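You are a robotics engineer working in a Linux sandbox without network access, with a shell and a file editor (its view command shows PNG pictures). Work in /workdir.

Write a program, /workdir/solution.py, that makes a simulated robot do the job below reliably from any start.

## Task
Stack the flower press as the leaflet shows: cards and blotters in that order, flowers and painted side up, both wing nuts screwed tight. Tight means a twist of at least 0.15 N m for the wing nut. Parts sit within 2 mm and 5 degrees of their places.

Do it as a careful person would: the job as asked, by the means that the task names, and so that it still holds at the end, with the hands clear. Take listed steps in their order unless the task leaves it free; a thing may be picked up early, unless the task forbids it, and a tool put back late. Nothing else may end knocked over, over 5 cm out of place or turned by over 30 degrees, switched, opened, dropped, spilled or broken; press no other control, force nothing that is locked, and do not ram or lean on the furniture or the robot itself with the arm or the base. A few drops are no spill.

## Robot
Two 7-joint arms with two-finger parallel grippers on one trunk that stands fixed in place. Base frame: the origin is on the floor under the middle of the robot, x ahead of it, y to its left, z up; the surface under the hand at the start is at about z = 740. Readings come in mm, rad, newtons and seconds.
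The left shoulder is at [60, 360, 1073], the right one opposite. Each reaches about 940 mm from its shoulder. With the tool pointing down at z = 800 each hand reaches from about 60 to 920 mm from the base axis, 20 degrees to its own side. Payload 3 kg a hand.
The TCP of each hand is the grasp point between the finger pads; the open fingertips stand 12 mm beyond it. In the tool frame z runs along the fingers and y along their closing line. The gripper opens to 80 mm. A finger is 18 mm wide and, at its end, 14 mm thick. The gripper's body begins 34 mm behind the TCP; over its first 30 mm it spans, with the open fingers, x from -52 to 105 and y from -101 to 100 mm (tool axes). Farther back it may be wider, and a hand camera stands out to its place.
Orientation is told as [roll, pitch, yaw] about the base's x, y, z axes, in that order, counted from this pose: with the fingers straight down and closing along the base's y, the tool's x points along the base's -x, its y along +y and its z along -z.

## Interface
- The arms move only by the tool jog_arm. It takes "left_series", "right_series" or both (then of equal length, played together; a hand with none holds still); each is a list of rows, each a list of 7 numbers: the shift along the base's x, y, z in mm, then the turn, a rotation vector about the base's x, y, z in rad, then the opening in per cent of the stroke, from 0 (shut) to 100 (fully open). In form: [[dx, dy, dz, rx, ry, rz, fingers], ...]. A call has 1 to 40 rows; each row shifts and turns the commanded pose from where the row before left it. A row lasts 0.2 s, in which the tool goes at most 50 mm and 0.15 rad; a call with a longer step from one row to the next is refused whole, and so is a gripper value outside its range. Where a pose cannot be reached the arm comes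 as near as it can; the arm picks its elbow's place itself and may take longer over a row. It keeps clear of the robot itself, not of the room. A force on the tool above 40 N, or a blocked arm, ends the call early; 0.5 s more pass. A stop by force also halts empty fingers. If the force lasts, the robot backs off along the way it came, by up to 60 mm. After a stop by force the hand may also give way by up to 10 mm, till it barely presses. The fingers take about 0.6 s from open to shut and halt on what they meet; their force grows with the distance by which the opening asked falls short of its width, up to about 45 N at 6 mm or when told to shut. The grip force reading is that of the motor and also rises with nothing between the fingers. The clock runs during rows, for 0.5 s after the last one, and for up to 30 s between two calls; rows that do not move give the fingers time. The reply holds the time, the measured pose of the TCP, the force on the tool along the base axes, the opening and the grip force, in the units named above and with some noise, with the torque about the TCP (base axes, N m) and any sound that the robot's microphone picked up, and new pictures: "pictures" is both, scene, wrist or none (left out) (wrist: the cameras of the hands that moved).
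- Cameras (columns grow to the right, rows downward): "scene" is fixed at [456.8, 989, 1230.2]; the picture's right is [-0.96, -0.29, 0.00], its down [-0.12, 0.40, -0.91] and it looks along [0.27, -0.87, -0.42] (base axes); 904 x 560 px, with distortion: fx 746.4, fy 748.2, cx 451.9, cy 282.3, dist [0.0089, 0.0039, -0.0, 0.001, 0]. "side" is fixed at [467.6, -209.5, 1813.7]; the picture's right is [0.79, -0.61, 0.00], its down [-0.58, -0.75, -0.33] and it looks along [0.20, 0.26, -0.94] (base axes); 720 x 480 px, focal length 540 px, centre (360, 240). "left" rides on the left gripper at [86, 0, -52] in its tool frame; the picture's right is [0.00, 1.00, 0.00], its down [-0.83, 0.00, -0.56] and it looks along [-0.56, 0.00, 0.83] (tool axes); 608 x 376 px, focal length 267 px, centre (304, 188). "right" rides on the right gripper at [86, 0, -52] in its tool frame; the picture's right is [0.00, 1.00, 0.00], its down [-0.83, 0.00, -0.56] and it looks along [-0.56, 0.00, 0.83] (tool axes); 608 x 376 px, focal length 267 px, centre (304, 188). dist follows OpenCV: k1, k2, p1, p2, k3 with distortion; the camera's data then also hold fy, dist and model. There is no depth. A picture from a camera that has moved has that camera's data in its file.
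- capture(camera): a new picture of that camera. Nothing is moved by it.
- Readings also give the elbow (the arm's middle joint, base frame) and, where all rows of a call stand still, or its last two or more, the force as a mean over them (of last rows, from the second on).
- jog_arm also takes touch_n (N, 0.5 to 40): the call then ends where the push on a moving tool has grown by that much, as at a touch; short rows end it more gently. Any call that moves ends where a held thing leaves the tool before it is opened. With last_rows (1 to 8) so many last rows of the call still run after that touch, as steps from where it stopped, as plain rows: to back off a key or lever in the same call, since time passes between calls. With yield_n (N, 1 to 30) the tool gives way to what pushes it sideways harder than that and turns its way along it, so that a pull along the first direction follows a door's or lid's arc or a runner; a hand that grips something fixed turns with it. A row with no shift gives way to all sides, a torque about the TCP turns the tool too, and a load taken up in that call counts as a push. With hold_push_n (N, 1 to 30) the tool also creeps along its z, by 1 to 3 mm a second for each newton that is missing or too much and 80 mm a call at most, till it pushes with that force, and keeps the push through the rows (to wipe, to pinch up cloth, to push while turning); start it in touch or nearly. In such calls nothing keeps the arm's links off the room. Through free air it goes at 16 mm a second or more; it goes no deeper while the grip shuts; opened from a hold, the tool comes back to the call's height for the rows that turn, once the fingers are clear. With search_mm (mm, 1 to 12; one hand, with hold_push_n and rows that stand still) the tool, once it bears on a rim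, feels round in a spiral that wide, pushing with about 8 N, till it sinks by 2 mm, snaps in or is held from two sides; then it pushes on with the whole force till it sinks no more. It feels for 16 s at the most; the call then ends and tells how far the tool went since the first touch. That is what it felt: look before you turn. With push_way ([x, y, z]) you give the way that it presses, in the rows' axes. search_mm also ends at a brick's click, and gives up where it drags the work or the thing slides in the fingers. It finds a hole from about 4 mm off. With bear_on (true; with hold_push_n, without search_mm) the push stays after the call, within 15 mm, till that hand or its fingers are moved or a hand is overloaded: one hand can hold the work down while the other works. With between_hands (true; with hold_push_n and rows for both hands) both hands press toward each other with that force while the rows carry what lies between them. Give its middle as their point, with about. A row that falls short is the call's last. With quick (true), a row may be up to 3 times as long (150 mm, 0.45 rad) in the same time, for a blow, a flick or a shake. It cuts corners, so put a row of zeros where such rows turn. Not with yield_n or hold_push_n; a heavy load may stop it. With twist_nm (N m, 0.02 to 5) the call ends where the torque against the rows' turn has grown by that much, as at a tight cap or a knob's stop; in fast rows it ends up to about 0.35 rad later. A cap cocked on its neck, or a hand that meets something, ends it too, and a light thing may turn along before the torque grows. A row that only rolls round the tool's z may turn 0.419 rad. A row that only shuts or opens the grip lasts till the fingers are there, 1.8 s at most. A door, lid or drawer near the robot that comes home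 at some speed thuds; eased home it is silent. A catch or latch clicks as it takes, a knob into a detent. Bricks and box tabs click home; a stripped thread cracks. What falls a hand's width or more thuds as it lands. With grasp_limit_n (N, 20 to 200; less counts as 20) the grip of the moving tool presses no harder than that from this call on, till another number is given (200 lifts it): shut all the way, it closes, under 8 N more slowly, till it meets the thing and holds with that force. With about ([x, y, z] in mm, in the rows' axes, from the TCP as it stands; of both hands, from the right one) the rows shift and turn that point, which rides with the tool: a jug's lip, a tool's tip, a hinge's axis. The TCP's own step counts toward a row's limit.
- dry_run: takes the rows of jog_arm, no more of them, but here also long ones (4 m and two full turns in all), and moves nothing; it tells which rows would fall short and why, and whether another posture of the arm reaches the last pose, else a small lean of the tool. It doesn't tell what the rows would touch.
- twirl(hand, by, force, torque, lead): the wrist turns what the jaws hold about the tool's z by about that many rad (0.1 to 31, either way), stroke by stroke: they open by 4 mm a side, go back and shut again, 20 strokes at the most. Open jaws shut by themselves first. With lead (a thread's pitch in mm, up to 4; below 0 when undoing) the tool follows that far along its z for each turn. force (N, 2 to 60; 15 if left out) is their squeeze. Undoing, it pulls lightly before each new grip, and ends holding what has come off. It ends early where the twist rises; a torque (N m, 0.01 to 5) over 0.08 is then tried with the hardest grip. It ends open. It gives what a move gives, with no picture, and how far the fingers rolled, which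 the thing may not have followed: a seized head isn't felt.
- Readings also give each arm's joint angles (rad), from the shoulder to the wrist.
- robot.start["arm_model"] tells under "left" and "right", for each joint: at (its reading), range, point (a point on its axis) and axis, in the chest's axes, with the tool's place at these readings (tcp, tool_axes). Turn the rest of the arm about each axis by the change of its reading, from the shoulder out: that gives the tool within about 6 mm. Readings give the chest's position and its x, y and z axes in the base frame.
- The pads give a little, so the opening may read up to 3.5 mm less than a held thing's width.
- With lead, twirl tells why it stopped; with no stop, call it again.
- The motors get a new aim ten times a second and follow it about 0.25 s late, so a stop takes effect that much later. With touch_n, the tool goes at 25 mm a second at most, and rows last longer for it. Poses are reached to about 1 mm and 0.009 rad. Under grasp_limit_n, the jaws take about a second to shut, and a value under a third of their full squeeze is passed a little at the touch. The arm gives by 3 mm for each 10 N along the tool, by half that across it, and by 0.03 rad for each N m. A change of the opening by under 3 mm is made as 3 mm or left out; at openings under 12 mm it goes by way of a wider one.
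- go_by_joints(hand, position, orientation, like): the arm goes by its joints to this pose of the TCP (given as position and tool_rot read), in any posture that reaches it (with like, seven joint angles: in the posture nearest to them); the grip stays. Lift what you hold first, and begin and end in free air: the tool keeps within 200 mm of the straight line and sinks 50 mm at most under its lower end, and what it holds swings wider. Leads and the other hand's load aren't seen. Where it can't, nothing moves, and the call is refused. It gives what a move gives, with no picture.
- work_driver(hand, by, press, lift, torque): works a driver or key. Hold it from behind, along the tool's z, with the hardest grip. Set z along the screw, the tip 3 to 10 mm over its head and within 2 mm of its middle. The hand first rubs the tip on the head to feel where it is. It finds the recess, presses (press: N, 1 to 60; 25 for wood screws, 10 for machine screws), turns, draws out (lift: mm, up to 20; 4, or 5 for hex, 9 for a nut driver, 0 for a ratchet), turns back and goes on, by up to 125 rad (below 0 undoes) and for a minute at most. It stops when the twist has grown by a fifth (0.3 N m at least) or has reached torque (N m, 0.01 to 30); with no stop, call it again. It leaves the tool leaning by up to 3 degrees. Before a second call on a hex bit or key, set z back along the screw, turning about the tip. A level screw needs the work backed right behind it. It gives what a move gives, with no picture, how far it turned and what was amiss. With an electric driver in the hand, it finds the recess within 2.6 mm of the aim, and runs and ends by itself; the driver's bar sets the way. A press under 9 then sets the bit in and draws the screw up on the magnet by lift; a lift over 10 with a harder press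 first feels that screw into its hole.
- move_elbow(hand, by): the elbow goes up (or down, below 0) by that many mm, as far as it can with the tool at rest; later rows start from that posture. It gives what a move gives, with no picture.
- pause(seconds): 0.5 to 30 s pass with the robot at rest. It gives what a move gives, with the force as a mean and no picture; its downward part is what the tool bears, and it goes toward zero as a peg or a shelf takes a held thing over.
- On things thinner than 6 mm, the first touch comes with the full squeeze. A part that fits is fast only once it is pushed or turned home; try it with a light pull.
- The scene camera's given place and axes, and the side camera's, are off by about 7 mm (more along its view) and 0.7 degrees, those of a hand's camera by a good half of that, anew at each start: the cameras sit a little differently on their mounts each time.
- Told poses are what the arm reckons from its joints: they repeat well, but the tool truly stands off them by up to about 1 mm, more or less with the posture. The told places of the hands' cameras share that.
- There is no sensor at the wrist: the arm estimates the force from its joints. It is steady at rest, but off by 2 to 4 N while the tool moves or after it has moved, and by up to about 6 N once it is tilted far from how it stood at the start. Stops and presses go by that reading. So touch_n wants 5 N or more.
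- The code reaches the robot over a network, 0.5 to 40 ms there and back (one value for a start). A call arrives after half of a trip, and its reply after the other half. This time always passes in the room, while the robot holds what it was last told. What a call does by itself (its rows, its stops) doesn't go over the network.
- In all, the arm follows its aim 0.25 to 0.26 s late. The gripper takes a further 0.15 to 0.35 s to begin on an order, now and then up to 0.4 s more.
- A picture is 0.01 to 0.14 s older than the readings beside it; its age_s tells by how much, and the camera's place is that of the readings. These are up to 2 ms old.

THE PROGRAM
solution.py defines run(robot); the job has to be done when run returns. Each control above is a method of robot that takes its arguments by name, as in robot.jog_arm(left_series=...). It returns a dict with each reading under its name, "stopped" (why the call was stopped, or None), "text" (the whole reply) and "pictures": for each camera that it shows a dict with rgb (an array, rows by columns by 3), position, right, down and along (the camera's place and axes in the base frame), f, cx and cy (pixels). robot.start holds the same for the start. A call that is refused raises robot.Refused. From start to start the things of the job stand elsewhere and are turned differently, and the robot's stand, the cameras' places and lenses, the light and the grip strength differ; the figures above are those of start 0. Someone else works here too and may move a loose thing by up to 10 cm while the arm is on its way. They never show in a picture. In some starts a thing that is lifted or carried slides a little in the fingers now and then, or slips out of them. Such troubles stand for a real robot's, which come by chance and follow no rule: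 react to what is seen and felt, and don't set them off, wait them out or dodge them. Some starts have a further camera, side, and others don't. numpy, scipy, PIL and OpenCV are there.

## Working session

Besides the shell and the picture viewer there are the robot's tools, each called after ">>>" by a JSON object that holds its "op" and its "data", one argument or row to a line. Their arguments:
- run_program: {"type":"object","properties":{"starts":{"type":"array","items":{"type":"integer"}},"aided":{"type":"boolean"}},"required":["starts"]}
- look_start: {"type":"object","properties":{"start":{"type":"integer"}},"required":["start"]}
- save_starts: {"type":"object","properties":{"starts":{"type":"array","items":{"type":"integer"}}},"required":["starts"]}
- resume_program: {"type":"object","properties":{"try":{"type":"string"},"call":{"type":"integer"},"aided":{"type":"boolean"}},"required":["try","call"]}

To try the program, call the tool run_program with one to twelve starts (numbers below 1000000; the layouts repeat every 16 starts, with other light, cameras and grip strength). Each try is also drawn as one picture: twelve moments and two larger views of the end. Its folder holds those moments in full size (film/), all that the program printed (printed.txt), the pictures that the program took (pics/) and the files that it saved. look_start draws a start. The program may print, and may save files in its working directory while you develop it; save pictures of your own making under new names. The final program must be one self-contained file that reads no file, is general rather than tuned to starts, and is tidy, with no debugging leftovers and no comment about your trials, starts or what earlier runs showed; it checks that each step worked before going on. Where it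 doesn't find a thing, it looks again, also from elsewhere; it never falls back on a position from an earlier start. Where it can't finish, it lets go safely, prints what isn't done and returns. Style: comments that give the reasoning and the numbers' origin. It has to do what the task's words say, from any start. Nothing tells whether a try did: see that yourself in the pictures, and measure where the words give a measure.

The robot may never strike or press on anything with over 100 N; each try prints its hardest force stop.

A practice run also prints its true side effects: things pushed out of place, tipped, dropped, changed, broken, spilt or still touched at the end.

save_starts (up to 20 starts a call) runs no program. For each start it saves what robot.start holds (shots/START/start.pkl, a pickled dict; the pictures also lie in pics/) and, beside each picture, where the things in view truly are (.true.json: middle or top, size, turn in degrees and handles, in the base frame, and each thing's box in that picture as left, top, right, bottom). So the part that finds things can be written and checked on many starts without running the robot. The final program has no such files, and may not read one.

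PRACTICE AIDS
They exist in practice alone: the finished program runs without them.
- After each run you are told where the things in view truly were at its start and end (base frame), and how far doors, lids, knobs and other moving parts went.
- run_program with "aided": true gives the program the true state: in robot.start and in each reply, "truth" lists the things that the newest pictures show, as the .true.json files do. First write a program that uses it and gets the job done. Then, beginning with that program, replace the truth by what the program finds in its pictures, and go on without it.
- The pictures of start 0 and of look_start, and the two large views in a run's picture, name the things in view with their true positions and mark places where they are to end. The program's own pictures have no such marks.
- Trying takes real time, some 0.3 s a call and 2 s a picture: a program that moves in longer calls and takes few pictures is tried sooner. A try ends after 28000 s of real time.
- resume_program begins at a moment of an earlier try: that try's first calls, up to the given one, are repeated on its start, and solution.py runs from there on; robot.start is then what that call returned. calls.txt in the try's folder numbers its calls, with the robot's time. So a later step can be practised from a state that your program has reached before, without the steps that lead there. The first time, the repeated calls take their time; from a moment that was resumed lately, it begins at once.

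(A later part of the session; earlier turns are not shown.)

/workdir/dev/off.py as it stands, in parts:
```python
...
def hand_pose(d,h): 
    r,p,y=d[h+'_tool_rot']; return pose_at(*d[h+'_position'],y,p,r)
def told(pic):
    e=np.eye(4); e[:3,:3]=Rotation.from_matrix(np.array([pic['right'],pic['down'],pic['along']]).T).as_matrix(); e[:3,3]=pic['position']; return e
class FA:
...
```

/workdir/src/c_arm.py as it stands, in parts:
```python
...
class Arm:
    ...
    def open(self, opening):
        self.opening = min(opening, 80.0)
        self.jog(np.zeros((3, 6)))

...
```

```bash
cd /workdir && cat src/d_job.py
```

```text
# -------------------------------------------------------------------- the job

NUT_GRIP = 17.0     # the TCP's height over a nut's foot: the pads span the boss and the wings
NUT_OPENING = 48.0  # clears the wings, which span 34 mm
CARRY_Z = 822.0     # a sheet in hand then passes 18 mm over the bolts
TRIES = 7


def on_rails(board, pose):
    return tilt_of(pose) < 0.03 and abs(pose[2, 3] - board.thick - RAILS) < 2


class Job:
    def __init__(self, robot):
        replies = [robot.start]
        self.left, self.right = self.arms = [Arm(robot, replies, side) for side in ("left", "right")]
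        self.busy = None      # the arm that is out over the table
        self.table = None     # the outline of the table's top
        self.leaflet = None
        self.press = None     # the base's pose, taken at the height of the bolts' tips
        self.sheets = []      # [board, pose] of the parts still to be stacked
        self.nuts = []        # where the loose nuts were seen last
        self.stack = [BASE]
        self.held = None      # the pose, in the hand's axes, of the board in hand
        self.home = None      # where the sheet being laid may be put back
        self.lost = False     # whether that sheet has been taken up already
        self.turned = 0.0     # how far the nut being screwed on has been turned
        self.tight = []       # the bolts, as +1 or -1 along the press, that are done

    def run(self):
        self.survey()
        self.retry("bring the base within reach", self.settle_base)
        for board in ORDER:
            self.lay(board)
        for end in (1, -1):
            self.turned = 0.0
            self.retry("screw a wing nut on", self.fit_wing_nut, end)
            self.tight.append(end)

    def retry(self, what, step, *arguments):
        for _ in range(TRIES):
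            try:
                return step(*arguments)
            except Mishap as why:
                print(f"Trying again to {what}: {why}.")
                self.let_go()
        raise Trouble(f"could not {what}")

    # ---- moving about

    def use(self, arm):
        """Only one hand is over the table at a time; the other waits at its side."""
        if self.busy not in (arm, None):
            self.park(self.busy)
        self.busy = arm

    def park(self, arm):
        self.travel(arm, pose_at(430, 480 * arm.sign, 980, -arm.sign * np.pi / 2))

    def travel(self, arm, target, speed=220.0, within=3.0):
        """Go to a pose over the table without passing over the parts' tops or the leaflet."""
        low = min(target[2, 3], TRAVEL_Z)
        arm.rise(low)
        # A hand turning with a sheet in it sweeps 150 mm; sideways moves keep that much room.
        if self.leaflet is not None and arm.off(target) > 40:
            for pose in (arm.pose, target):
                over = into(self.leaflet, pose[:3, 3])[0] + 150 - (pose[2, 3] - TABLE) * LEAFLET_LEAN
                if over > 15:
                    arm.go(shifted(pose, *-over * self.leaflet[:2, 0]), speed, within=10)
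        arm.go(target, speed, within)

    def let_go(self):
        """After a mishap: set down what may still be held, open and get clear."""
        arm = self.busy
        if arm.opening == 0 and arm.width > 5 and arm.pose[2, 3] > TABLE + 30:
            arm.feel(at_height(arm.pose, TABLE + 18), speed=20)
        arm.open(arm.width + 14)
        arm.rise()

    @property
    def stack_top(self):
        # The blotters settle to 2.8 mm.
        return TABLE + sum(2.8 if board.thick == 3 else board.thick for board in self.stack)

    def bolt(self, end):
        return self.press @ pose_at(end * BOLT_X)

    def in_leaflet(self, points, margin):
        """Which points are behind the leaflet's face, or within margin of it."""
        local = into(self.leaflet, points)
        return ((local[..., 0] + margin > local[..., 2] * LEAFLET_LEAN)
                & (abs(local[..., 1]) < LEAFLET_HALF + margin))

    def hand_fits(self, pose):
        """Whether the hand's body and camera stay off the table, the leaflet and the press."""
        points = hand_points(pose)
        press = np.r_[box((-BOLT_X, BOLT_X), (0,), (0, -10, -20, -30, -40)),
                      box(np.linspace(-100, 100, 11), (-30, 30), (self.stack_top - BOLT_TOP,))]
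        for end in self.tight:
            press = np.r_[press, circle(17, self.stack_top + NUT_HEIGHT - BOLT_TOP, 8) + (end * BOLT_X, 0, 0)]
        return (points[:, 2].min() > TABLE + 20 and not self.in_leaflet(points, 8).any()
                and hand_gap(pose, apply(self.press, press)) > 4)

    def on_table(self, pose, margin=0.0):
        return (cv2.pointPolygonTest(self.table, tuple(map(float, pose[:2, 3])), True) > margin
                and not (self.leaflet is not None and self.in_leaflet(at_height(pose, TABLE)[:3, 3], 0)))

    def nearest_arm(self, pose):
        return min(self.arms, key=lambda arm: arm.stretch(level(pose)))

    # ---- the first look round

    def survey(self):
        for arm in self.arms:
            arm.opening = 80.0
            arm.go(pose_at(500, 50 + 270 * arm.sign, 1050))
        views = [arm.look() for arm in self.arms]
        self.take_stock(views)
        self.park(self.right)
        for arm in self.arms:
            # The sheets in the middle of this arm's range come first, the pale pansy last.
            sheets = sorted(self.sheets, key=lambda sheet: abs(arm.stretch(sheet[1]) - 600)
                            + 300 * (sheet[0] is PANSY))
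            if not any(self.calibrate_camera(arm, *sheet) for sheet in sheets[:4]):
                raise Trouble(f"could not calibrate the {arm.side} camera")
        # The fingers hide the back of the table from the first two places.  With the
        # cameras now true, the first pictures also tell the places better.
        for x, y in ((710, 100), (710, 280), (640, -100), (450, 100), (450, 480)):
            views.append(self.look_down(self.nearest_arm(pose_at(x, y)), x, y))
            self.take_stock(views)
            if self.leaflet is None:
                self.leaflet = spot_leaflet(views[-1], [pose for board, pose in self.sheets if board is TOP])
            if len(self.sheets) == len(ORDER) and self.leaflet is not None:
                break
        if self.press is None or self.leaflet is None:
            raise Trouble("could not find the base and the leaflet")
        spots = sorted((spot for view in views for spot in spot_nuts(view)), key=lambda spot: -spot[0])
        self.nuts = self.loose_nuts(pose for _, pose in spots)[:2]

    def look_down(self, arm, x, y, z=1030.0):
        self.use(arm)
        arm.opening = 80.0
        self.travel(arm, arm.pulled_in(pose_at(x, y, z)))
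        return arm.look()

    def take_stock(self, views):
        plan = whole_table()
        bare = self.bare_table(views, plan)
        _, labels, stats, _ = cv2.connectedComponentsWithStats(bare)
        top = labels == 1 + stats[1:, cv2.CC_STAT_AREA].argmax()
        self.table = cv2.convexHull(plan.xy[top].astype(np.float32))

        def best(board, count):
            spots = [(score, view, pose) for view in views
                     for score, pose in spot_boards(view, board, RAILS + board.thick, plan)
                     if score > 0.47 and self.on_table(pose, 10)]
            kept = []
            for _, view, pose in sorted(spots, key=lambda spot: -spot[0]):
                if all((abs(into(other, pose[:3, 3])[:2]) > (150, 45)).any() for _, other in kept):
                    kept.append((view, pose))
            return kept[:count]

        self.sheets = [[board, pose] for board in (PANSY, FERN, DAISY, TOP) for _, pose in best(board, 1)]
        wood = best(CARD, 5)
        if wood:
            wood.sort(key=lambda spot: redness(*spot))
            self.press = level(wood[0][1], BOLT_TOP)
            self.sheets += [[CARD, pose] for _, pose in wood[1:]]

    def bare_table(self, views, plan):
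        """1 where a view shows the bare table top and no view shows anything else."""
        seen = np.array([plan.of(view, view.likeness("table"), TABLE, unseen=0.5)
                         for view in views])
        bare = np.uint8((seen.max(0) > 0.6) & (seen.min(0) > 0.3))
        return cv2.morphologyEx(bare, cv2.MORPH_CLOSE, np.ones((3, 3)))  # drops specks

    def calibrate_camera(self, arm, board, guess):
        """Look at one sheet from five poses; says whether the views agree.

        Turning the hand shows where the camera sits, changing the height shows
        how it is tilted, and shifting sideways shows how it is turned.
        """
        self.use(arm)
        guess, told, views, poses = arm.handy(guess), arm.mount, [], []
        across = arm.sign * np.pi / 2  # turned by this, the camera is between the sheet and the robot
        for x, z, yaw in ((-40, 880, 0), (-15, 815, 0), (-50, 850, across), (50, 850, across),
                          (20, 835, 2 * across)):
            hand = level(guess, z) @ pose_at(x, yaw=yaw)
            if not arm.reaches(hand):
                continue
            self.travel(arm, hand)
            views.append(arm.look())
            spots = spot_boards(views[-1], board, RAILS + board.thick, around(guess),
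                                yaw_of(guess) + np.radians(np.arange(-12, 13, 2)))
            spots = [pose for _, pose in spots if apart(pose, guess) < 35]
            if not spots:
                return False
            poses.append(fit_outline(views[-1], board_outline(board), spots[0],
                                     np.array([4, 4, 6, 0.03, 0.015, 0.015]), (16, 10, 6, 3, 2))[0])
            if len(poses) == 1:
                guess = poses[0]
        if len(views) > 3 and calibrate(arm, views, board, poses) < 0.7:
            return True
        arm.mount = told
        return False

    # ---- finding a board again

    def stand_off(self, arm):
        """The TCP's place along a board that brings the camera 15 mm short of the hole.

        So it sees the hole, and a bolt through it, even with the board in hand.
        """
        return pose_at(-BOLT_X - 15 - arm.mount[0, 3])

    def inspect(self, arm, board, guess):
        """Measure a board from straight above.  Gives its pose and the view, or None."""
        self.use(arm)
        arm.opening = board.width + 14
        for _ in range(3):
            guess = arm.handy(guess)
            self.travel(arm, arm.pulled_in(level(guess, TRAVEL_Z) @ self.stand_off(arm)))
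            view = arm.look()
            pose, quality = measure_board(view, board, guess)
            if quality < 0.72:
                return None
            if apart(pose, guess) < 6 and abs(wrap(yaw_of(pose) - yaw_of(guess))) < 0.06:
                break
            guess = pose
        return pose, view

    def search(self, arm, board, near, wanted=lambda pose: True):
        """Look for a board from high up, first round the place near, then all over."""
        x, y = near[:2, 3]
        for eye_x, eye_y in ((x - 70, y), (500, 50 + 250 * arm.sign), (600, 50), (500, 50 - 250 * arm.sign)):
            looker = arm if arm.stretch(pose_at(eye_x, eye_y, 1000)) < REACH + 60 else self.nearest_arm(pose_at(eye_x, eye_y))
            view = self.look_down(looker, eye_x, eye_y, 1000)
            # It may lie on the table, on a rest or on the press.
            spots = [(score - apart(pose, near) / 600, pose) for z in (745, 765, 790)
                     for score, pose in spot_boards(view, board, z, Plan(eye_x + 120, eye_y, 300, 400, 3.0))
                     if self.on_table(pose, -20)]
            tried = []
            for _, guess in sorted(spots, key=lambda spot: -spot[0]):
                if len(tried) < 3 and all(apart(guess, other) > 30 for other in tried):
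                    tried.append(guess)
                    inspector = arm if arm.reaches(arm.handy(level(guess))) else self.nearest_arm(guess)
                    found = self.inspect(inspector, board, guess)
                    if found and wanted(found[0]):
                        return found[0]
        raise Mishap(f"the {board.name} is not to be seen")

    def measure_press(self, arm):
        """Find the press with this arm's own camera, from where it will lay a sheet.

        The arm's own errors are then the same in measuring and in laying.
        """
        top = self.stack[-1]

        def is_top(pose):
            return abs(pose[2, 3] - self.stack_top) < 1.8 and tilt_of(pose) < 0.025

        found = self.inspect(arm, top, at_height(self.press, self.stack_top))
        if not (found and is_top(found[0])):
            found = self.inspect(arm, top, self.search(arm, top, self.press, is_top))
        if not found:
            raise Mishap("the press is not to be seen")
        self.press = facing(locate_bolts(found[1], found[0], top), yaw_of(self.press))

    # ---- taking and putting down boards

    def take_board(self, arm, board, pose):
        """Grip a board by its long edges."""
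        # The tips go 5 mm below the underside, so the board may slide a little and still be held.
        grasp = arm.handy(pose) @ self.stand_off(arm) @ pose_at(z=TIPS - 5 - board.thick)
        if board is BASE:  # in the middle, and high enough for the camera to pass over the bolt
            grasp = level(arm.handy(pose), TABLE + 18)
        lowest = finger_points(grasp, board.width + 14)[:, 2].min()
        grasp = shifted(grasp, z=max(0.0, TABLE + 0.2 - lowest))
        arm.go(shifted(grasp, z=24), 120, within=0.8)
        arm.feel(grasp, speed=20)
        arm.grip(20)  # the lightest grip, so that a card doesn't buckle
        if abs(arm.width - board.width + 0.6) > 3:
            raise Mishap(f"the fingers missed the {board.name}")
        self.held = np.linalg.inv(arm.pose) @ arm.handy(pose) @ pose_at(y=into(arm.handy(pose), arm.pose[:3, 3])[1])

    def put_board(self, arm, board, place):
        """Put the board in hand down at the pose place."""
        hand = arm.handy(place) @ np.linalg.inv(self.held)
        self.travel(arm, at_height(hand, max(arm.pose[2, 3], hand[2, 3] + 10)), 120)
        arm.go(shifted(hand, z=8), 80)
        arm.feel(shifted(hand, z=0.5))
        arm.open(board.width + 14)
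        arm.rise()

    def rake_in(self, arm, board, pose):
        """Draw a sheet that is out of reach nearer along its rails.

        Leaning outward, the open fingers get behind its far edge; two points
        keep it from turning.
        """
        outward = facing(level(pose) @ pose_at(yaw=np.pi / 2), arm.bearing(pose))
        pull = 25.0
        while arm.stretch(shifted(level(pose), *-pull * outward[:2, 0])) > REACH - 20:
            pull += 5
        for lean in np.radians(np.arange(12, 35, 2)):
            # The camera goes on the far, raised side.  The fingers' lowest corners end
            # 3 mm below the sheet, and 6 mm behind it where they pass its top.
            hand = outward @ pose_at(yaw=np.pi, pitch=lean)
            corner = apply(outward, (board.width / 2 + 6 + (board.thick + 3) * np.tan(lean), 0, -board.thick - 3))
            hand[:3, 3] = corner - hand[:3, :3] @ (9, 0, -TIPS)
            if arm.reaches(hand) and self.hand_fits(hand):
                break
        else:
            raise Trouble(f"the {board.name} is out of reach")
        arm.opening = 56.0  # the fingers stay between the rails
        self.travel(arm, at_height(hand, TRAVEL_Z))
        arm.go(shifted(hand, z=20), 100, within=1.5)
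        arm.feel(hand, speed=20)
        arm.feel(shifted(arm.pose, *-(pull + 6) * outward[:2, 0]), speed=25, force=10)
        arm.go(shifted(arm.pose, *5 * outward[:2, 0]), 30)
        arm.rise()
        return shifted(pose, *-pull * outward[:2, 0])

    # ---- the base

    def free_room(self, view, ignore=()):
        """A function that tells how far points are from anything but bare table."""
        plan = whole_table()
        bare = self.bare_table([view], plan)
        for outline in ignore:
            fill(bare, plan.index(outline), 1)
        for board, pose in self.sheets:
            fill(bare, plan.index(apply(pose, box((-100, 100), (-28, 28), (0,)))), 0)
        bare[self.in_leaflet(np.dstack([plan.xy, np.full(bare.shape, TABLE)]), 0)] = 0
        room = cv2.distanceTransform(bare, cv2.DIST_L2, 5) * plan.cell

        def room_at(points):
            flat = plan.index(points).reshape(-1, points.shape[-2], 2)
            return sample(room, flat, outside=0.0).min(1).reshape(points.shape[:-2])
        return room_at

    def workable(self, press):
        """Whether both hands can lay sheets here, and a hand can spin on each bolt."""
        press = level(press, TABLE + 25)
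        bolts = [press @ pose_at(end * BOLT_X) for end in (1, -1)]
        return (all(arm.stretch(press) < REACH - 14 for arm in self.arms)
                and all(self.nearest_arm(bolt).stretch(bolt) < REACH - 20 for bolt in bolts)
                and not any(self.in_leaflet(at_height(bolt, BOLT_TOP + 35)[:3, 3], 130) for bolt in bolts))

    def settle_base(self):
        """Leave the base where it is if that will do; else shift it as little as will."""
        for _ in range(4):
            arm = self.nearest_arm(self.press)
            self.measure_press(arm)
            view = self.look_down(arm, self.press[0, 3] - 130, self.press[1, 3])
            room_at = self.free_room(view, [apply(self.press, box((-114, 114), (-42, 42), (0,)))])
            site = self.choose_site(room_at)
            if site is None:
                return
            self.measure_press(arm)
            self.take_board(arm, BASE, at_height(self.press, self.stack_top))
            arm.go(shifted(arm.pose, z=24), 60)  # clear of the nuts
            hand = facing(at_height(site, self.stack_top), yaw_of(arm.pose)) @ np.linalg.inv(self.held)
            arm.go(shifted(hand, z=24), 80)
            self.press = site
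            arm.go(shifted(hand, z=8), 60)
            arm.feel(hand)
            arm.open(BASE.width + 14)
            arm.rise()
        raise Trouble("found no good place for the base")

    def choose_site(self, room_at):
        """The nearest workable place with bare table round it; None if the base may stay."""
        rim = box(np.linspace(-100, 100, 11), (-30, 0, 30), (0,))
        fingers = box((-20, 0, 20), (-48, 48), (0,))
        if self.workable(self.press) and not any(
                (abs(into(self.press, nut[:3, 3])[:2]) < (40, 66)).all() for nut in self.nuts):
            return None
        steps = np.arange(-200, 201, 10.0)
        moves = sorted(box(steps, steps, np.radians(np.arange(-90, 91, 10))),
                       key=lambda move: np.hypot(*move[:2]) + 90 * abs(move[2]))
        for margin in (16, 8):
            for x, y, turn in moves:
                site = shifted(self.press, x, y) @ pose_at(yaw=turn)
                if (room_at(apply(site, rim)) > margin and room_at(apply(site, fingers)) > 4
                        and all(self.workable(shifted(site, *nudge)) for nudge in ((6, 6), (6, -6)))):
                    return site
        raise Trouble("found no free place for the base")

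    # ---- the sheets

    def lay(self, board):
        choices = [sheet for sheet in self.sheets if sheet[0] is board]
        if not choices:
            arm = self.left if board is CARD else self.right
            choices = [[board, self.retry(f"find the {board.name}", self.search, arm, board,
                                          pose_at(700, 50 + 300 * arm.sign), self.is_loose)]]
            self.sheets += choices
        sheet = min(choices, key=lambda sheet: sheet[1][0, 3])
        self.home, self.lost = sheet[1], None
        self.retry(f"lay the {board.name}", self.try_to_lay, sheet)
        self.sheets = [other for other in self.sheets if other is not sheet]
        self.stack.append(board)

    def is_loose(self, pose):
        """Whether a board is something else than the top of the stack."""
        return apart(pose, self.press) > 3 or pose[2, 3] > self.stack_top + 1.8

    def is_seated(self, board, pose):
        holes = into(self.press, apply(pose, [(-BOLT_X, 0, 0), (BOLT_X, 0, 0)]))
        return (np.hypot(abs(holes[:, 0]) - BOLT_X, holes[:, 1]).max() < 2.5 and tilt_of(pose) < 0.02
                and abs(pose[2, 3] - self.stack_top - board.thick) < 1.8)

    def locate_sheet(self, sheet):
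        """Measure the sheet where it was, or wherever it has got to.  Gives the arm over it."""
        board, guess = sheet
        arm = self.arm_for(board, guess)
        found = self.inspect(arm, board, guess)
        if not (found and self.is_loose(found[0])):
            guess = self.search(arm, board, guess, self.is_loose)
            arm = self.arm_for(board, guess)
            found = self.inspect(arm, board, guess)
        if not found:
            raise Mishap(f"the {board.name} can't be measured")
        sheet[1] = found[0]
        return arm

    def arm_for(self, board, pose):
        arm = self.left if board is CARD else self.right
        return arm if arm.stretch(level(pose)) < REACH - 10 else self.nearest_arm(pose)

    def try_to_lay(self, sheet):
        board = sheet[0]
        if self.lost:
            # The sheet has been in the hand, and may now be on the press or hide it.
            arm = self.locate_sheet(sheet)
            if self.is_seated(board, sheet[1]):
                return
            if apart(sheet[1], self.home) > 30 and (apart(sheet[1], self.press) < 190 or not on_rails(*sheet)):
                self.carry(arm, sheet, self.put_board, self.home)
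                sheet[1] = self.home
        arm = self.arm_for(board, sheet[1])
        self.measure_press(arm)
        if self.locate_sheet(sheet) is not arm:
            raise Mishap(f"the {board.name} has moved")
        if not arm.reaches(arm.handy(level(sheet[1])) @ self.stand_off(arm)):
            sheet[1] = self.rake_in(arm, board, sheet[1])
            self.locate_sheet(sheet)
        if on_rails(*sheet) and apart(sheet[1], self.press) > 100:
            self.home = sheet[1]
        self.carry(arm, sheet, self.thread)
        sheet[1] = at_height(self.press, self.stack_top + board.thick)
        found = self.inspect(arm, board, sheet[1])
        if not (found and self.is_seated(board, found[0])):
            raise Mishap(f"the {board.name} doesn't lie flat on the stack")

    def carry(self, arm, sheet, step, *arguments):
        """Take the sheet up and do step with it.

        If that fails with the sheet still in hand, it goes back to its rest;
        if it has fallen, it is to be looked for under the hand.
        """
        board, self.lost = sheet[0], True
        self.take_board(arm, *sheet)
        try:
            arm.rise(CARRY_Z, 60)
            try:
                step(arm, board, *arguments)
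            except Mishap:
                if arm.opening == 0 and arm.width > board.width - 5:
                    arm.rise(CARRY_Z, 40)
                    self.put_board(arm, board, self.home)
                raise
        except Mishap:
            sheet[1] = level(arm.pose @ self.held, RAILS + board.thick)
            raise

    def thread(self, arm, board):
        """Bring the held sheet's holes over the bolts, lower it down them and let it go."""
        press = arm.handy(self.press)

        def hand_for(underside, nudge=np.eye(4)):
            return at_height(press, underside + board.thick) @ nudge @ np.linalg.inv(self.held)

        self.travel(arm, at_height(hand_for(BOLT_TOP), CARRY_Z), 150)
        # If it catches, the far hole, which can't be seen, is the likelier one to be off.
        for far, along in ((0, 0), (1.2, 0), (-1.2, 0), (0, 1), (0, -1)):
            self.held = measure_held(arm.look(), board, self.held)
            if tilt_of(self.held) > 0.07:  # to level it, the camera would have to dip onto a bolt
                raise Mishap("it hangs askew in the fingers")
            nudge = pose_at(along, far / 2, yaw=far / (2 * BOLT_X))
            arm.go(hand_for(BOLT_TOP + 4, nudge), 60, within=0.3)
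            touched = arm.feel(shifted(arm.pose, z=-12), speed=8)
            view = arm.look()
            now, quality = fit_outline(view, board_outline(board), view.hand @ self.held,
                                       IN_HAND * (0.1, 1, 1, 1, 1, 1), (22, 14, 8, 4, 2.5, 2))
            # A hole that missed its bolt tips the sheet or pushes it up in the fingers.
            holes = apply(now, [(-BOLT_X, 0, -board.thick), (BOLT_X, 0, -board.thick)])
            if holes[:, 2].max() < BOLT_TOP - (2.5 if touched else 4):
                break
            arm.go(shifted(arm.pose, z=BOLT_TOP + 8 - holes[:, 2].min()), 40)
        else:
            raise Mishap("its holes don't go over the bolts")
        # The fingers are as far apart as the sheets below are wide, so they stop above them.
        lowest = min(holes[:, 2].min(), arm.pose[2, 3] - TIPS)
        arm.feel(shifted(arm.pose, z=self.stack_top + 1.5 - lowest), speed=22, force=8)
        arm.open(board.width + 10)
        arm.rise()
```

```bash
cd /workdir && cat dev/tail.py dev/off.py dev/t_leaf.py dev/mont.py; ls runs | tail; cat runs/014_start0/printed.txt | cut -c1-200 | head -150
```

```text
# ---- development harness (not part of the final program)
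import pickle, traceback, time as _time
_run = run
def _ps(p): return '(%.1f,%.1f,%.1f y%.1f t%.1f)' % (*p[:3, 3], np.degrees(yaw_of(p)), np.degrees(tilt_of(p)))
class _Rec:
    def __init__(s, r): s.r = r; s.start = r.start; s.Refused = r.Refused; s.log = [('start', {}, s.strip(r.start))]; s.t = 0
    def strip(s, x):
        x = dict(x); x['pictures'] = {k: {**v, 'rgb': cv2.imencode('.png', v['rgb'])[1] if 0 else None} for k, v in (x.get('pictures') or {}).items()}; return x
    def __getattr__(s, n):
        def call(**kw):
            x = getattr(s.r, n)(**kw); s.log.append((n, kw, s.strip(x))); s.t = x.get('time_s', s.t); return x
        return call
def _trace(owner, name, fmt):
    f = owner[name] if isinstance(owner, dict) else getattr(owner, name)
    def g(*a, **k):
        r = f(*a, **k); print('[%d t%.0f] %s %s' % (len(_R.log) - 1, _R.t, name, fmt(r, *a))); return r
    owner.__setitem__(name, g) if isinstance(owner, dict) else setattr(owner, name, g)
_G = globals()
_trace(_G, 'calibrate', lambda r, arm, *a: '%s %.2f %s' % (arm.side, r, arm.mount[:3, 3].round(1)))
_trace(_G, 'measure_board', lambda r, v, b, g: '%s %s q%.2f' % (b.name, _ps(r[0]), r[1]))
_trace(_G, 'measure_held', lambda r, v, b, h: '%s was %s' % (_ps(r), _ps(h)))
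_trace(_G, 'locate_bolts', lambda r, v, t, b: '%s %s off %s' % (v.arm.side, _ps(r), into(t, apply(r, [(-82, 0, 0), (82, 0, 0)]))[:, :2].round(1).tolist()))
_trace(_G, 'measure_nut', lambda r, *a: '%s q%.2f' % (_ps(r[0]), r[1]))
_trace(Job, 'survey', lambda r, j: 'press %s leaflet %s sheets %d nuts %s' % (j.press is not None and _ps(j.press), j.leaflet is not None and _ps(j.leaflet), len(j.sheets), [n[:2, 3].round().tolist() for n in j.nuts]))
_trace(Job, 'choose_site', lambda r, *a: r is not None and _ps(r))
_trace(Job, 'rake_in', lambda r, *a: _ps(r))
_trace(Job, 'fetch_nut', lambda r, j, *a: _ps(j.nuts[-1]))
def run(robot):
    global _R
    _R = _Rec(robot)
    try: _run(_R)
    except Exception: print(traceback.format_exc()[-1500:])
    print('END t=%.0f calls=%d' % (_R.t, len(_R.log)))
    if not getattr(robot, 'replay', 0): pickle.dump(_R.log, open('log.pkl', 'wb'))
# offline helpers: the vision part with a stand-in for the arm
import pickle,json,glob,sys,time
exec(open('/workdir/src/a_head.py').read()+open('/workdir/src/b_vision.py').read())
np.set_printoptions(precision=2,suppress=True,linewidth=170)
def hand_pose(d,h): 
    r,p,y=d[h+'_tool_rot']; return pose_at(*d[h+'_position'],y,p,r)
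def told(pic):
    e=np.eye(4); e[:3,:3]=Rotation.from_matrix(np.array([pic['right'],pic['down'],pic['along']]).T).as_matrix(); e[:3,3]=pic['position']; return e
class FA:
    def __init__(s,d,h,pic): s.h=h; s.set(d); s.mount=np.linalg.inv(s.pose)@told(pic)
    def set(s,d): s.pose=hand_pose(d,s.h); s.width=d[s.h+'_grip_width']
    def view(s,d,pic): s.set(d); return View(s,pic)
def truth(r):
    T=r['truth']; return T['things'] if isinstance(T,dict) else T
def ps(p): return '(%.1f,%.1f,%.1f y%.1f t%.1f)'%(*p[:3,3],np.degrees(yaw_of(p)),np.degrees(tilt_of(p)))
def draw(view,outline,pose,im=None,col=(0,255,255)):
    im=view.rgb.astype('u1').copy() if im is None else im
    rows=outline(into(pose,view.eye[:3,3]))
    for u,v in view.project(apply(pose,rows[:,:3])):
        if 0<=u<607 and 0<=v<375: im[int(round(v)),int(round(u))]=col
    return im
from off import *
M=pickle.load(open('mounts.pkl','rb')); rows=[]
for run in('008_start0','008_start1'):
    L=[l for l in pickle.load(open(f'/workdir/runs/{run}/log.pkl','rb')) if l[0]=='over']; t=[]
    for _,h,r,d in L:
        a=FA(d,h,r['pictures'][h]); a.mount=M[run,h]; v=a.view(d,r['pictures'][h]); P=whole_table()
        uv=v.project(np.dstack([P.xy,np.full(P.xy.shape[:2],778.)]))
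        t+=[(sample(v.rgb,uv)*sample(v.clear,uv,0.)[...,None]).astype('u1')[::-1,::-1], (255*np.dstack([P.of(v,v.likeness('wood'),778,0),P.of(v,v.likeness('green'),778,0),P.of(v,v.likeness('table'),778,0)])).astype('u1')[::-1,::-1]]
        print(run,h,[('%.2f'%s,ps(p)) for s,p in spot_leaflet(v)][:4],[(x['centre'],x['yaw']) for x in truth(r) if 'leaf' in x['name']])
    rows.append(np.hstack(t))
cv2.imwrite('../pics/m1.png',np.vstack(rows)[...,::-1])
import cv2,sys,numpy as np
def mont(files,out,cols=3,scale=1.0):
    ims=[cv2.imread(f) if isinstance(f,str) else f for f in files]
    h,w=ims[0].shape[:2]; w=int(w*scale); h=int(h*scale)
    ims=[cv2.resize(i,(w,h),interpolation=cv2.INTER_AREA if scale<1 else cv2.INTER_CUBIC) for i in ims]
    while len(ims)%cols: ims.append(np.zeros_like(ims[0]))
    cv2.imwrite(out,np.vstack([np.hstack(ims[i:i+cols]) for i in range(0,len(ims),cols)]))
if __name__=='__main__': mont(sys.argv[4:],sys.argv[1],int(sys.argv[2]),float(sys.argv[3]))
008_start1
008_start6
008_start8
009_start1
010_start1
011_start1
012_start1
013_start1
014_start0
014_start4
[16 t24] calibrate left 0.30 [-89.3  -3.5  50.4]
[28 t43] calibrate right 0.25 [-84.4   1.3  55.8]
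[31 t52] survey press (625.0,139.0,797.0 y111.0 t0.0) leaflet (965.5,39.7,740.0 y-6.0 t0.0) sheets 8 nuts [[732.0, 36.0], [786.0, 102.0]]
[33 t64] measure_board base (632.6,131.8,751.4 y-67.4 t0.1) q0.93
[35 t66] measure_board base (632.5,131.7,751.2 y-67.4 t0.1) q0.93
[35 t66] locate_bolts left (631.9,132.8,797.0 y-67.4 t0.0) off [[-83.3, -0.2], [80.7, 0.0]]
[37 t68] choose_site False
[39 t71] measure_board base (632.5,131.4,751.2 y-67.4 t0.3) q0.93
[39 t71] locate_bolts left (632.2,132.6,797.0 y-67.5 t0.0) off [[-83.4, 0.3], [80.6, -0.0]]
[41 t73] measure_board card (595.5,378.4,757.3 y-79.0 t0.2) q0.93
[48 t84] measure_held (7.8,-0.0,-2.8 y-0.1 t0.7) was (7.5,-0.0,-2.9 y-0.1 t0.2)
[59 t96] measure_board card (631.6,132.6,757.1 y-67.3 t0.7) q0.86
[62 t103] measure_board card (632.5,131.7,758.0 y112.4 t0.6) q0.75
[66 t112] measure_board card (631.4,134.2,757.2 y112.4 t1.8) q0.68
[69 t120] measure_board card (679.3,396.8,757.9 y-78.0 t0.2) q0.85
[71 t122] measure_board card (679.6,396.8,757.9 y-78.0 t0.1) q0.92
[73 t123] measure_board card (675.7,390.6,766.9 y-74.6 t7.9) q0.67
[78 t134] measure_board card (632.4,135.5,754.2 y112.9 t0.4) q0.90
[80 t137] measure_board card (631.7,133.3,757.1 y112.4 t1.1) q0.79
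[82 t140] measure_board card (631.7,133.2,757.6 y112.3 t1.2) q0.81
[82 t140] locate_bolts right (631.6,133.7,797.0 y112.6 t0.0) off [[-82.3, -0.5], [81.7, 0.2]]
[84 t143] measure_board pansy blotter (712.5,-139.8,757.1 y95.7 t0.1) q1.00
[90 t153] measure_held (12.5,0.3,-4.9 y-0.2 t0.2) was (12.6,-0.1,-4.3 y-0.2 t0.2)
[101 t166] measure_board pansy blotter (632.4,132.8,758.7 y112.9 t0.1) q0.90
[104 t173] measure_board pansy blotter (632.2,132.9,758.8 y-67.1 t0.2) q0.99
[104 t173] locate_bolts left (631.6,133.5,797.0 y-67.2 t0.0) off [[-82.7, -0.1], [81.3, -0.6]]
[106 t176] measure_board card (679.3,396.7,757.6 y-78.0 t0.1) q0.94
[114 t187] measure_held (7.8,-0.1,-3.0 y-0.1 t0.2) was (7.8,-0.0,-3.2 y-0.1 t0.2)
[125 t200] measure_board card (631.1,134.0,762.8 y-67.3 t0.3) q0.92
[128 t206] measure_board card (631.4,134.7,762.8 y112.6 t0.2) q0.86
[128 t206] locate_bolts right (631.9,134.0,797.0 y112.7 t0.0) off [[-83.0, -0.3], [81.0, -0.0]]
[130 t209] measure_board fern blotter (541.1,-152.5,757.1 y95.1 t0.1) q0.99
[136 t220] measure_held (12.9,0.3,-8.7 y-0.0 t3.0) was (13.0,0.0,-4.3 y0.1 t0.1)
[147 t231] measure_board fern blotter (631.9,134.0,765.4 y113.0 t0.0) q0.90
[150 t238] measure_board fern blotter (631.8,133.7,765.8 y-67.1 t0.1) q0.96
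[150 t238] locate_bolts left (631.8,133.4,797.0 y-67.3 t0.0) off [[-81.7, 0.2], [82.3, -0.6]]
[152 t241] measure_board card (763.5,415.4,757.7 y-77.0 t0.3) q0.95
[158 t251] measure_held (7.3,-0.0,-2.1 y-0.0 t0.4) was (7.7,-0.0,-2.4 y0.0 t0.1)
[169 t263] measure_board card (631.9,133.6,769.5 y-67.4 t0.6) q0.84
[172 t271] measure_board card (632.5,132.9,768.8 y112.6 t0.3) q0.92
[172 t271] locate_bolts right (631.7,133.7,797.0 y112.5 t0.0) off [[-80.9, 0.5], [83.1, 0.3]]
[174 t274] measure_board daisy blotter (627.0,-146.4,757.3 y93.2 t0.0) q0.96
[180 t284] measure_held (12.6,0.3,-5.3 y0.0 t0.2) was (12.3,-0.0,-4.6 y-0.1 t0.1)
[191 t296] measure_board daisy blotter (632.6,132.8,772.0 y112.3 t0.0) q0.91
[194 t303] measure_board daisy blotter (632.6,132.4,772.3 y-67.6 t0.1) q0.85
[194 t303] locate_bolts left (631.8,133.1,797.0 y-67.4 t0.0) off [[-83.0, -0.7], [81.0, -0.3]]
[196 t307] measure_board card (847.2,433.9,757.7 y-76.0 t0.1) q0.94
[202 t319] rake_in (818.1,426.7,757.7 y-76.0 t0.1)
[204 t323] measure_board card (817.7,426.4,757.8 y-76.1 t0.3) q0.94
[210 t333] measure_held (7.7,0.0,-3.0 y0.0 t0.2) was (7.8,0.0,-3.5 y0.1 t0.2)
[221 t344] measure_board card (632.0,133.4,776.4 y-67.4 t0.5) q0.81
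[224 t353] measure_board card (632.0,133.2,776.4 y112.5 t0.3) q0.86
[224 t353] locate_bolts right (631.7,133.6,797.0 y112.5 t0.0) off [[-81.4, 0.3], [82.6, 0.1]]
[226 t356] measure_board top board (798.3,-133.7,764.3 y94.1 t0.1) q0.98
[233 t367] measure_held (12.5,0.3,-2.7 y-0.2 t4.1) was (12.2,-0.1,3.4 y-0.4 t0.0)
Trying again to lay the top board: it hangs askew in the fingers.
[241 t379] measure_board top board (799.0,-134.0,764.2 y94.0 t0.1) q0.98
[243 t382] measure_board card (632.1,133.0,775.9 y112.6 t0.3) q0.84
[243 t382] locate_bolts right (631.5,133.6,797.0 y112.6 t0.0) off [[-81.1, 0.3], [82.9, 0.3]]
[245 t386] measure_board top board (799.0,-133.8,764.3 y94.0 t0.0) q0.99
[252 t397] measure_held (12.5,0.4,-4.2 y-0.0 t4.5) was (12.4,0.1,2.6 y0.3 t0.3)
Trying again to lay the top board: it hangs askew in the fingers.
[260 t408] measure_board top board (799.3,-133.7,764.2 y93.9 t0.0) q0.99
[262 t411] measure_board card (631.9,133.3,775.8 y112.5 t0.2) q0.83
[262 t411] locate_bolts right (631.6,133.7,797.0 y112.6 t0.0) off [[-81.5, 0.1], [82.5, 0.2]]
[264 t415] measure_board top board (799.2,-133.3,764.2 y93.9 t0.0) q0.99
[270 t426] measure_held (12.2,0.2,3.0 y-0.3 t0.3) was (12.3,-0.1,3.0 y-0.3 t0.3)
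[281 t438] measure_board top board (631.6,134.7,786.3 y112.6 t0.2) q0.84
[284 t447] measure_board top board (632.2,132.5,786.5 y-67.4 t0.1) q0.78
[284 t447] locate_bolts left (631.9,133.3,797.0 y-67.4 t0.0) off [[-82.8, 0.0], [81.2, 0.1]]
[286 t451] measure_nut (788.5,104.0,740.0 y151.9 t0.0) q0.84
[286 t451] measure_nut (736.0,37.7,740.0 y6.9 t0.0) q0.88
[286 t451] measure_nut (803.2,-191.9,740.0 y19.7 t0.0) q0.39
[286 t451] measure_nut (677.9,-89.3,740.0 y3.4 t0.0) q0.57
[286 t451] measure_nut (724.8,-85.6,740.0 y6.9 t0.0) q0.26
[286 t451] measure_nut (756.5,-150.0,740.0 y62.9 t0.0) q0.39
[286 t451] measure_nut (862.0,378.1,740.0 y-12.8 t0.0) q0.36
  nut in hand [  0.6  -0.  -17. ] [ -0.6  -0.  -17.4] [5.2 9.3] tip [-2.3  0.2  0. ]
  nut try 0 0 sunk -0.4
  nut try 1.4 0 sunk 0.5
  nut try -1.4 0 sunk -0.3
  nut try 0 1.3 sunk -0.4
  nut try 0 -1.3 sunk -0.3
  nut try 2.8 0 sunk 0.5
  nut try -2.8 0 sunk -0.4
  nut try 1.4 1.3 sunk 3.9
[345 t522] measure_nut (601.2,208.7,791.9 y-120.8 t0.0) q0.51
  on bolt [-0.5 -0.7 -5.1] 0.51 turned 1.0
Trying again to screw a wing nut on: the nut has not stayed on the bolt.
[348 t525] measure_board top board (631.8,132.9,786.6 y-67.4 t0.3) q0.85
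[348 t525] locate_bolts left (631.9,132.6,797.0 y-67.4 t0.0) off [[-81.7, -0.1], [82.3, 0.0]]
[350 t530] measure_nut (631.4,207.5,740.0 y64.4 t0.0) q0.58
[350 t530] measure_nut (736.0,37.8,740.0 y-167.5 t0.0) q0.41
[350 t530] measure_nut (627.3,435.8,740.0 y-178.4 t0.0) q0.35
[350 t530] measure_nut (762.7,469.6,740.0 y167.0 t0.0) q0.36
[350 t530] measure_nut (804.5,-80.0,740.0 y27.1 t0.0) q0.38
[350 t530] measure_nut (633.2,-92.5,740.0 y-156.5 t0.0) q0.41
[350 t530] measure_nut (759.9,-177.7,740.0 y0.7 t0.0) q0.35
[350 t530] measure_nut (674.5,-89.4,740.0 y23.8 t0.0) q0.32
[350 t530] measure_nut (807.8,-190.9,740.0 y30.7 t0.0) q0.47
[350 t530] measure_nut (788.2,-191.5,740.0 y36.9 t0.0) q0.28
[350 t530] measure_nut (647.5,-90.9,740.0 y21.9 t0.0) q0.33
[350 t530] measure_nut (748.5,-86.7,740.0 y51.9 t0.0) q0.31
[350 t530] measure_nut (590.7,429.7,740.0 y-0.6 t0.0) q0.30
[350 t530] measure_nut (603.5,207.2,786.4 y61.2 t0.0) q0.63
[350 t530] measure_nut (682.8,70.7,786.4 y11.6 t0.0) q0.29
Trying again to screw a wing nut on: the nut is not where it was.
[356 t539] measure_board top board (631.8,133.1,787.0 y-67.4 t0.2) q0.85
[356 t539] locate_bolts left (631.9,132.9,797.0 y-67.4 t0.0) off [[-81.7, -0.1], [82.3, 0.0]]
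[358 t543] measure_nut (631.8,207.6,740.0 y66.2 t0.0) q0.58
[358 t543] measure_nut (736.7,38.1,740.0 y-168.6 t0.0) q0.40
[358 t543] measure_nut (627.8,435.5,740.0 y2.8 t0.0) q0.35
[358 t543] measure_nut (762.3,470.5,740.0 y165.0 t0.0) q0.36
[358 t543] measure_nut (628.4,-93.1,740.0 y25.7 t0.0) q0.46
[358 t543] measure_nut (788.4,-82.2,740.0 y28.1 t0.0) q0.38
[358 t543] measure_nut (674.6,-89.9,740.0 y28.8 t0.0) q0.32
[358 t543] measure_nut (629.5,-93.1,740.0 y23.1 t0.0) q0.34
[358 t543] measure_nut (788.5,-192.1,740.0 y29.3 t0.0) q0.28
[358 t543] measure_nut (805.0,-191.6,740.0 y31.6 t0.0) q0.47
[358 t543] measure_nut (647.7,-91.7,740.0 y24.6 t0.0) q0.33
[358 t543] measure_nut (761.7,-182.7,740.0 y10.3 t0.0) q0.36
[358 t543] measure_nut (750.0,-87.1,740.0 y55.9 t0.0) q0.30
[358 t543] measure_nut (603.6,207.4,786.4 y59.6 t0.0) q0.63
Trying again to screw a wing nut on: the nut is not where it was.
[364 t553] measure_board top board (631.7,133.0,786.8 y-67.4 t0.2) q0.88
[364 t553] locate_bolts left (631.7,132.7,797.0 y-67.5 t0.0) off [[-81.7, 0.0], [82.3, -0.1]]
[366 t556] measure_nut (631.6,207.5,740.0 y63.4 t0.0) q0.59
[366 t556] measure_nut (735.7,37.9,740.0 y-166.8 t0.0) q0.39
[366 t556] measure_nut (626.7,434.5,740.0 y2.8 t0.0) q0.35
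[366 t556] measure_nut (805.1,-81.0,740.0 y27.8 t0.0) q0.37
[366 t556] measure_nut (760.9,468.8,740.0 y165.7 t0.0) q0.38
[366 t556] measure_nut (630.8,-93.8,740.0 y22.6 t0.0) q0.48
[366 t556] measure_nut (632.6,-93.5,740.0 y25.3 t0.0) q0.34
[366 t556] measure_nut (649.2,-91.7,740.0 y23.1 t0.0) q0.34
[366 t556] measure_nut (790.7,-193.2,740.0 y34.7 t0.0) q0.29
[366 t556] measure_nut (675.2,-90.3,740.0 y26.3 t0.0) q0.31
[366 t556] measure_nut (761.3,-179.8,740.0 y0.0 t0.0) q0.35
[366 t556] measure_nut (806.7,-192.1,740.0 y34.4 t0.0) q0.48
[366 t556] measure_nut (726.7,-86.5,740.0 y19.7 t0.0) q0.24
[366 t556] measure_nut (590.8,429.0,740.0 y0.0 t0.0) q0.30
[366 t556] measure_nut (603.6,206.9,786.4 y60.1 t0.0) q0.66
Trying again to screw a wing nut on: the nut is not where it was.
[372 t566] measure_board top board (631.8,133.0,786.6 y-67.4 t0.2) q0.84
[372 t566] locate_bolts left (631.8,132.8,797.0 y-67.4 t0.0) off [[-81.8, -0.2], [82.2, 0.0]]
[374 t570] measure_nut (631.5,207.4,740.0 y62.9 t0.0) q0.59
[374 t570] measure_nut (736.4,37.7,740.0 y11.6 t0.0) q0.38
[374 t570] measure_nut (761.8,468.1,740.0 y170.6 t0.0) q0.35
[374 t570] measure_nut (805.9,-79.9,740.0 y25.3 t0.0) q0.38
[374 t570] measure_nut (627.8,434.6,740.0 y5.0 t0.0) q0.35
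[374 t570] measure_nut (640.0,-91.8,740.0 y26.6 t0.0) q0.36
```

```bash
cd /workdir && ls runs/014_start0/pics | head -20; ls runs/014_start0/pics | wc -l; cat runs/014_start4/printed.txt | cut -c1-200; cat > dev/rp.py <<'EOF'
# offline access to a run: Run('014_start0').view(286)
import sys; sys.path.insert(0,'/workdir/dev')
from off import *
import os,re
class Run:
    def __init__(s,name):
        s.dir='/workdir/runs/'+name; s.log=pickle.load(open(s.dir+'/log.pkl','rb')); s.mount={}
        for h in('left','right'):
            d=s.log[0][2]; s.mount[h]=np.linalg.inv(hand_pose(d,h))@told(d['pictures'][h])
        if os.path.exists(s.dir+'/mounts.pkl'): s.mount=pickle.load(open(s.dir+'/mounts.pkl','rb'))
    def state(s,n,h):
        for k in range(n,-1,-1):
            if h+'_position' in s.log[k][2]: return s.log[k][2]
    def shots(s): return [n for n,l in enumerate(s.log) if l[0]=='capture']
    def view(s,n):
        h=s.log[n][1]['camera']; pic=dict(s.log[n][2]['pictures'][h])
        pic['rgb']=cv2.imread('%s/pics/%03d_%s.png'%(s.dir,n,h))[...,::-1]
        d=s.state(n,h); a=FA(d,h,pic); a.side=h; a.mount=s.mount[h]; v=a.view(d,pic); v.raw=pic['rgb']; return v
    def truth(s,n):
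        for k in range(n,-1,-1):
            if s.log[k][2].get('truth'): return truth(s.log[k][2])
EOF
cd dev; python3 -c "
from rp import *
R=Run('014_start0'); print(R.log[286][2].keys()); print(R.shots()); print([ (t['name'],t.get('centre')) for t in R.truth(286)])"
```

```text
000_left.json
000_left.png
000_right.json
000_right.png
000_scene.json
000_scene.png
000_side.json
000_side.png
003_left.json
003_left.png
004_right.json
004_right.png
008_left.json
008_left.png
010_left.json
010_left.png
014_left.json
014_left.png
016_left.json
016_left.png
204
[16 t24] calibrate left 0.34 [-79.    1.2  49.1]
[26 t39] calibrate right 0.16 [-84.7  -3.6  53.2]
Stopped: could not find the base and the leaflet.  Not done: card, pansy blotter, card, fern blotter, card, daisy blotter, card, top board, wing nut, wing nut.
END t=145 calls=41Traceback (most recent call last):
  File "<string>", line 3, in <module>
    R=Run('014_start0'); print(R.log[286][2].keys()); print(R.shots()); print([ (t['name'],t.get('centre')) for t in R.truth(286)])
  File "/workdir/dev/rp.py", line 7, in __init__
    s.dir='/workdir/runs/'+name; s.log=pickle.load(open(s.dir+'/log.pkl','rb')); s.mount={}
                                                   ~~~~^^^^^^^^^^^^^^^^^^^^^^^
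FileNotFoundError: [Errno 2] No such file or directory: '/workdir/runs/014_start0/log.pkl'
```

```bash
cd /workdir && ls -la runs/014_start0 runs/014_start4 | head -40; tail -12 runs/014_start0/printed.txt | cut -c1-300; cat runs/014_start0/pics/286_left.json; head -5 runs/014_start0/calls.txt | cut -c1-300
```

```text
runs/014_start0:
total 1564
drwxr-xr-x  4 agent agent    4096 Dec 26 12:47 .
drwxr-xr-x 18 agent agent    4096 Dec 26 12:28 ..
-rw-r--r--  1 agent agent    7728 Jan  1  1970 calls.txt
drwxr-xr-x  2 agent agent    4096 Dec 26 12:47 film
-rw-r--r--  1 agent agent 1474868 Jan  1  1970 film.png
drwxr-xr-x  2 agent agent   12288 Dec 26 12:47 pics
-rw-r--r--  1 agent agent   12703 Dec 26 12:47 printed.txt
-rw-r--r--  1 agent agent   71842 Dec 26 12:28 solution.py

runs/014_start4:
total 1520
drwxr-xr-x  4 agent agent    4096 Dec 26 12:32 .
drwxr-xr-x 18 agent agent    4096 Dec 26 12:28 ..
-rw-r--r--  1 agent agent     710 Jan  1  1970 calls.txt
drwxr-xr-x  2 agent agent    4096 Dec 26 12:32 film
-rw-r--r--  1 agent agent 1455073 Jan  1  1970 film.png
drwxr-xr-x  2 agent agent    4096 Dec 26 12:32 pics
-rw-r--r--  1 agent agent     278 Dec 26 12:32 printed.txt
-rw-r--r--  1 agent agent   71842 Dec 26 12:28 solution.py
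[390 t596] measure_nut (806.1,-80.5,740.0 y27.8 t0.0) q0.37
[390 t596] measure_nut (628.4,434.7,740.0 y4.0 t0.0) q0.35
[390 t596] measure_nut (627.1,-93.0,740.0 y22.2 t0.0) q0.45
[390 t596] measure_nut (675.5,-90.1,740.0 y28.1 t0.0) q0.31
[390 t596] measure_nut (806.2,-191.6,740.0 y37.0 t0.0) q0.48
[390 t596] measure_nut (727.1,-86.4,740.0 y19.5 t0.0) q0.24
[390 t596] measure_nut (785.7,-192.4,740.0 y30.0 t0.0) q0.28
[390 t596] measure_nut (649.4,-91.6,740.0 y22.9 t0.0) q0.33
[390 t596] measure_nut (603.9,207.3,786.4 y60.0 t0.0) q0.64
Trying again to screw a wing nut on: the nut is not where it was.
Stopped: could not screw a wing nut on.  Not done: wing nut, wing nut.
END t=606 calls=396
1 1.8 s jog_arm
2 3.3 s jog_arm
3 3.3 s capture
4 3.3 s capture
5 11.4 s jog_armcat: runs/014_start0/pics/286_left.json: No such file or directory
```

```bash
cd /workdir && ls runs/014_start0/pics | grep png | tr '\n' ' '; grep -n capture runs/014_start0/calls.txt | tr '\n' ' ' | cut -c1-1500; cat runs/014_start0/pics/003_left.json; ls runs/014_start4/pics | grep png | tr '\n' ' '
```

```text
000_left.png 000_right.png 000_scene.png 000_side.png 003_left.png 004_right.png 008_left.png 010_left.png 014_left.png 016_left.png 019_left.png 023_right.png 025_right.png 029_right.png 031_right.png 034_right.png 038_left.png 041_left.png 043_left.png 045_left.png 048_left.png 050_left.png 059_left.png 066_left.png 072_left.png 076_right.png 078_right.png 081_right.png 085_left.png 087_left.png 089_left.png 093_right.png 096_right.png 098_right.png 100_right.png 103_right.png 110_right.png 116_right.png 122_right.png 126_left.png 128_left.png 137_left.png 144_left.png 149_left.png 153_right.png 155_right.png 162_right.png 168_right.png 174_right.png 177_left.png 180_left.png 186_left.png 193_left.png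 198_left.png 202_right.png 204_right.png 211_right.png 217_right.png 222_right.png 226_left.png 228_left.png 237_left.png 243_left.png 250_left.png 255_left.png 259_right.png 261_right.png 268_right.png 277_right.png 279_right.png 281_right.png 289_right.png 297_right.png 299_right.png 302_right.png 308_right.png 314_right.png 320_right.png 323_left.png 325_left.png 328_left.png 336_left.png 339_left.png 387_left.png 390_left.png 392_left.png 395_left.png 398_left.png 401_left.png 404_left.png 407_left.png 409_left.png 412_left.png 415_left.png 417_left.png 421_left.png 424_left.png 426_left.png 429_left.png 432_left.png 434_left.png 437_left.png 3:3 3.3 s capture 4:4 3.3 s capture 7:7 14.1 s capture 9:9 15.5 s capture 12:12 19.7 s capture 14:14 21.2 s capture 16:16 24.4 s capture 19:19 32.8 s capture 21:21 34.1 s capture 24:24 38.5 s capture 26:26 40.0 s capture 28:28 43.2 s capture 31:31 52.0 s capture 33:33 64.4 s capture 35:35 65.6 s capture 37:37 68.4 s capture 39:39 71.0 s capture 41:41 73.1 s capture 48:48 83.8 s capture 54:54 90.0 s capture 59:59 95.9 s capture 62:62 102.7 s capture 64:64 107.8 s capture 66:66 112.2 s capture 69:69 119.7 s capture 71:71 121.8 s capture 73:73 123.2 s capture 76:76 129.9 s capture 78:78 134.4 s capture 80:80 137.2 s capture 82:82 139.6 s capture 84:84 143.2 s capture 90:90 153.3 s capture 96:96 159.6 s capture 101:101 166.0 s capture 104:104 173.0 s capture 106:106 175.6 s capture 114:114 187.2 s capture 120:120 193.5 s capture 125:125 199.7 s capture 128:128 206.5 s capture 130:130 209.1 s capture 136:136 219.7 s capture 142:142 225.8 s capture 147:147 231.2 s capture 150:150 238.2 s capture 152:152 240.9 s capture 158:158 251.4 s capture 164:164 257.6 s capture 169:169 262.8 s capture 172:172 271.3 s capture 174:174 274.0 s capture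 180:180 284.0 s capture 186:186 290.2 s capture 191:191 295.9 s capture 194:194 302.9 s capture 196:196 307.5 s capture 204:204 322.6 s capture 210:210 333.3 s capture 216:216 339.6 s capture 221:221 344.5 s capture 224:224 352.9 s capture 226:226 355.6 s capture 233:233 366.9 s capture 241:241 379.0 s capture 243:243 381.6 s capture 245:245 385.9 s
{"position": [414.5, 321.0, 1100.8], "right": [0.0018, 1.0, 0.0008], "down": [0.8262, -0.0019, 0.5633], "along": [0.5633, -0.0004, -0.8262], "f": 266.6, "cx": 304.0, "cy": 188.0, "age_s": 0.04}000_left.png 000_right.png 000_scene.png 000_side.png 003_left.png 004_right.png 008_left.png 010_left.png 014_left.png 016_left.png 019_left.png 023_right.png 025_right.png 029_right.png 031_right.png 035_left.png 038_left.png 042_right.png 046_left.png 049_left.png 
```

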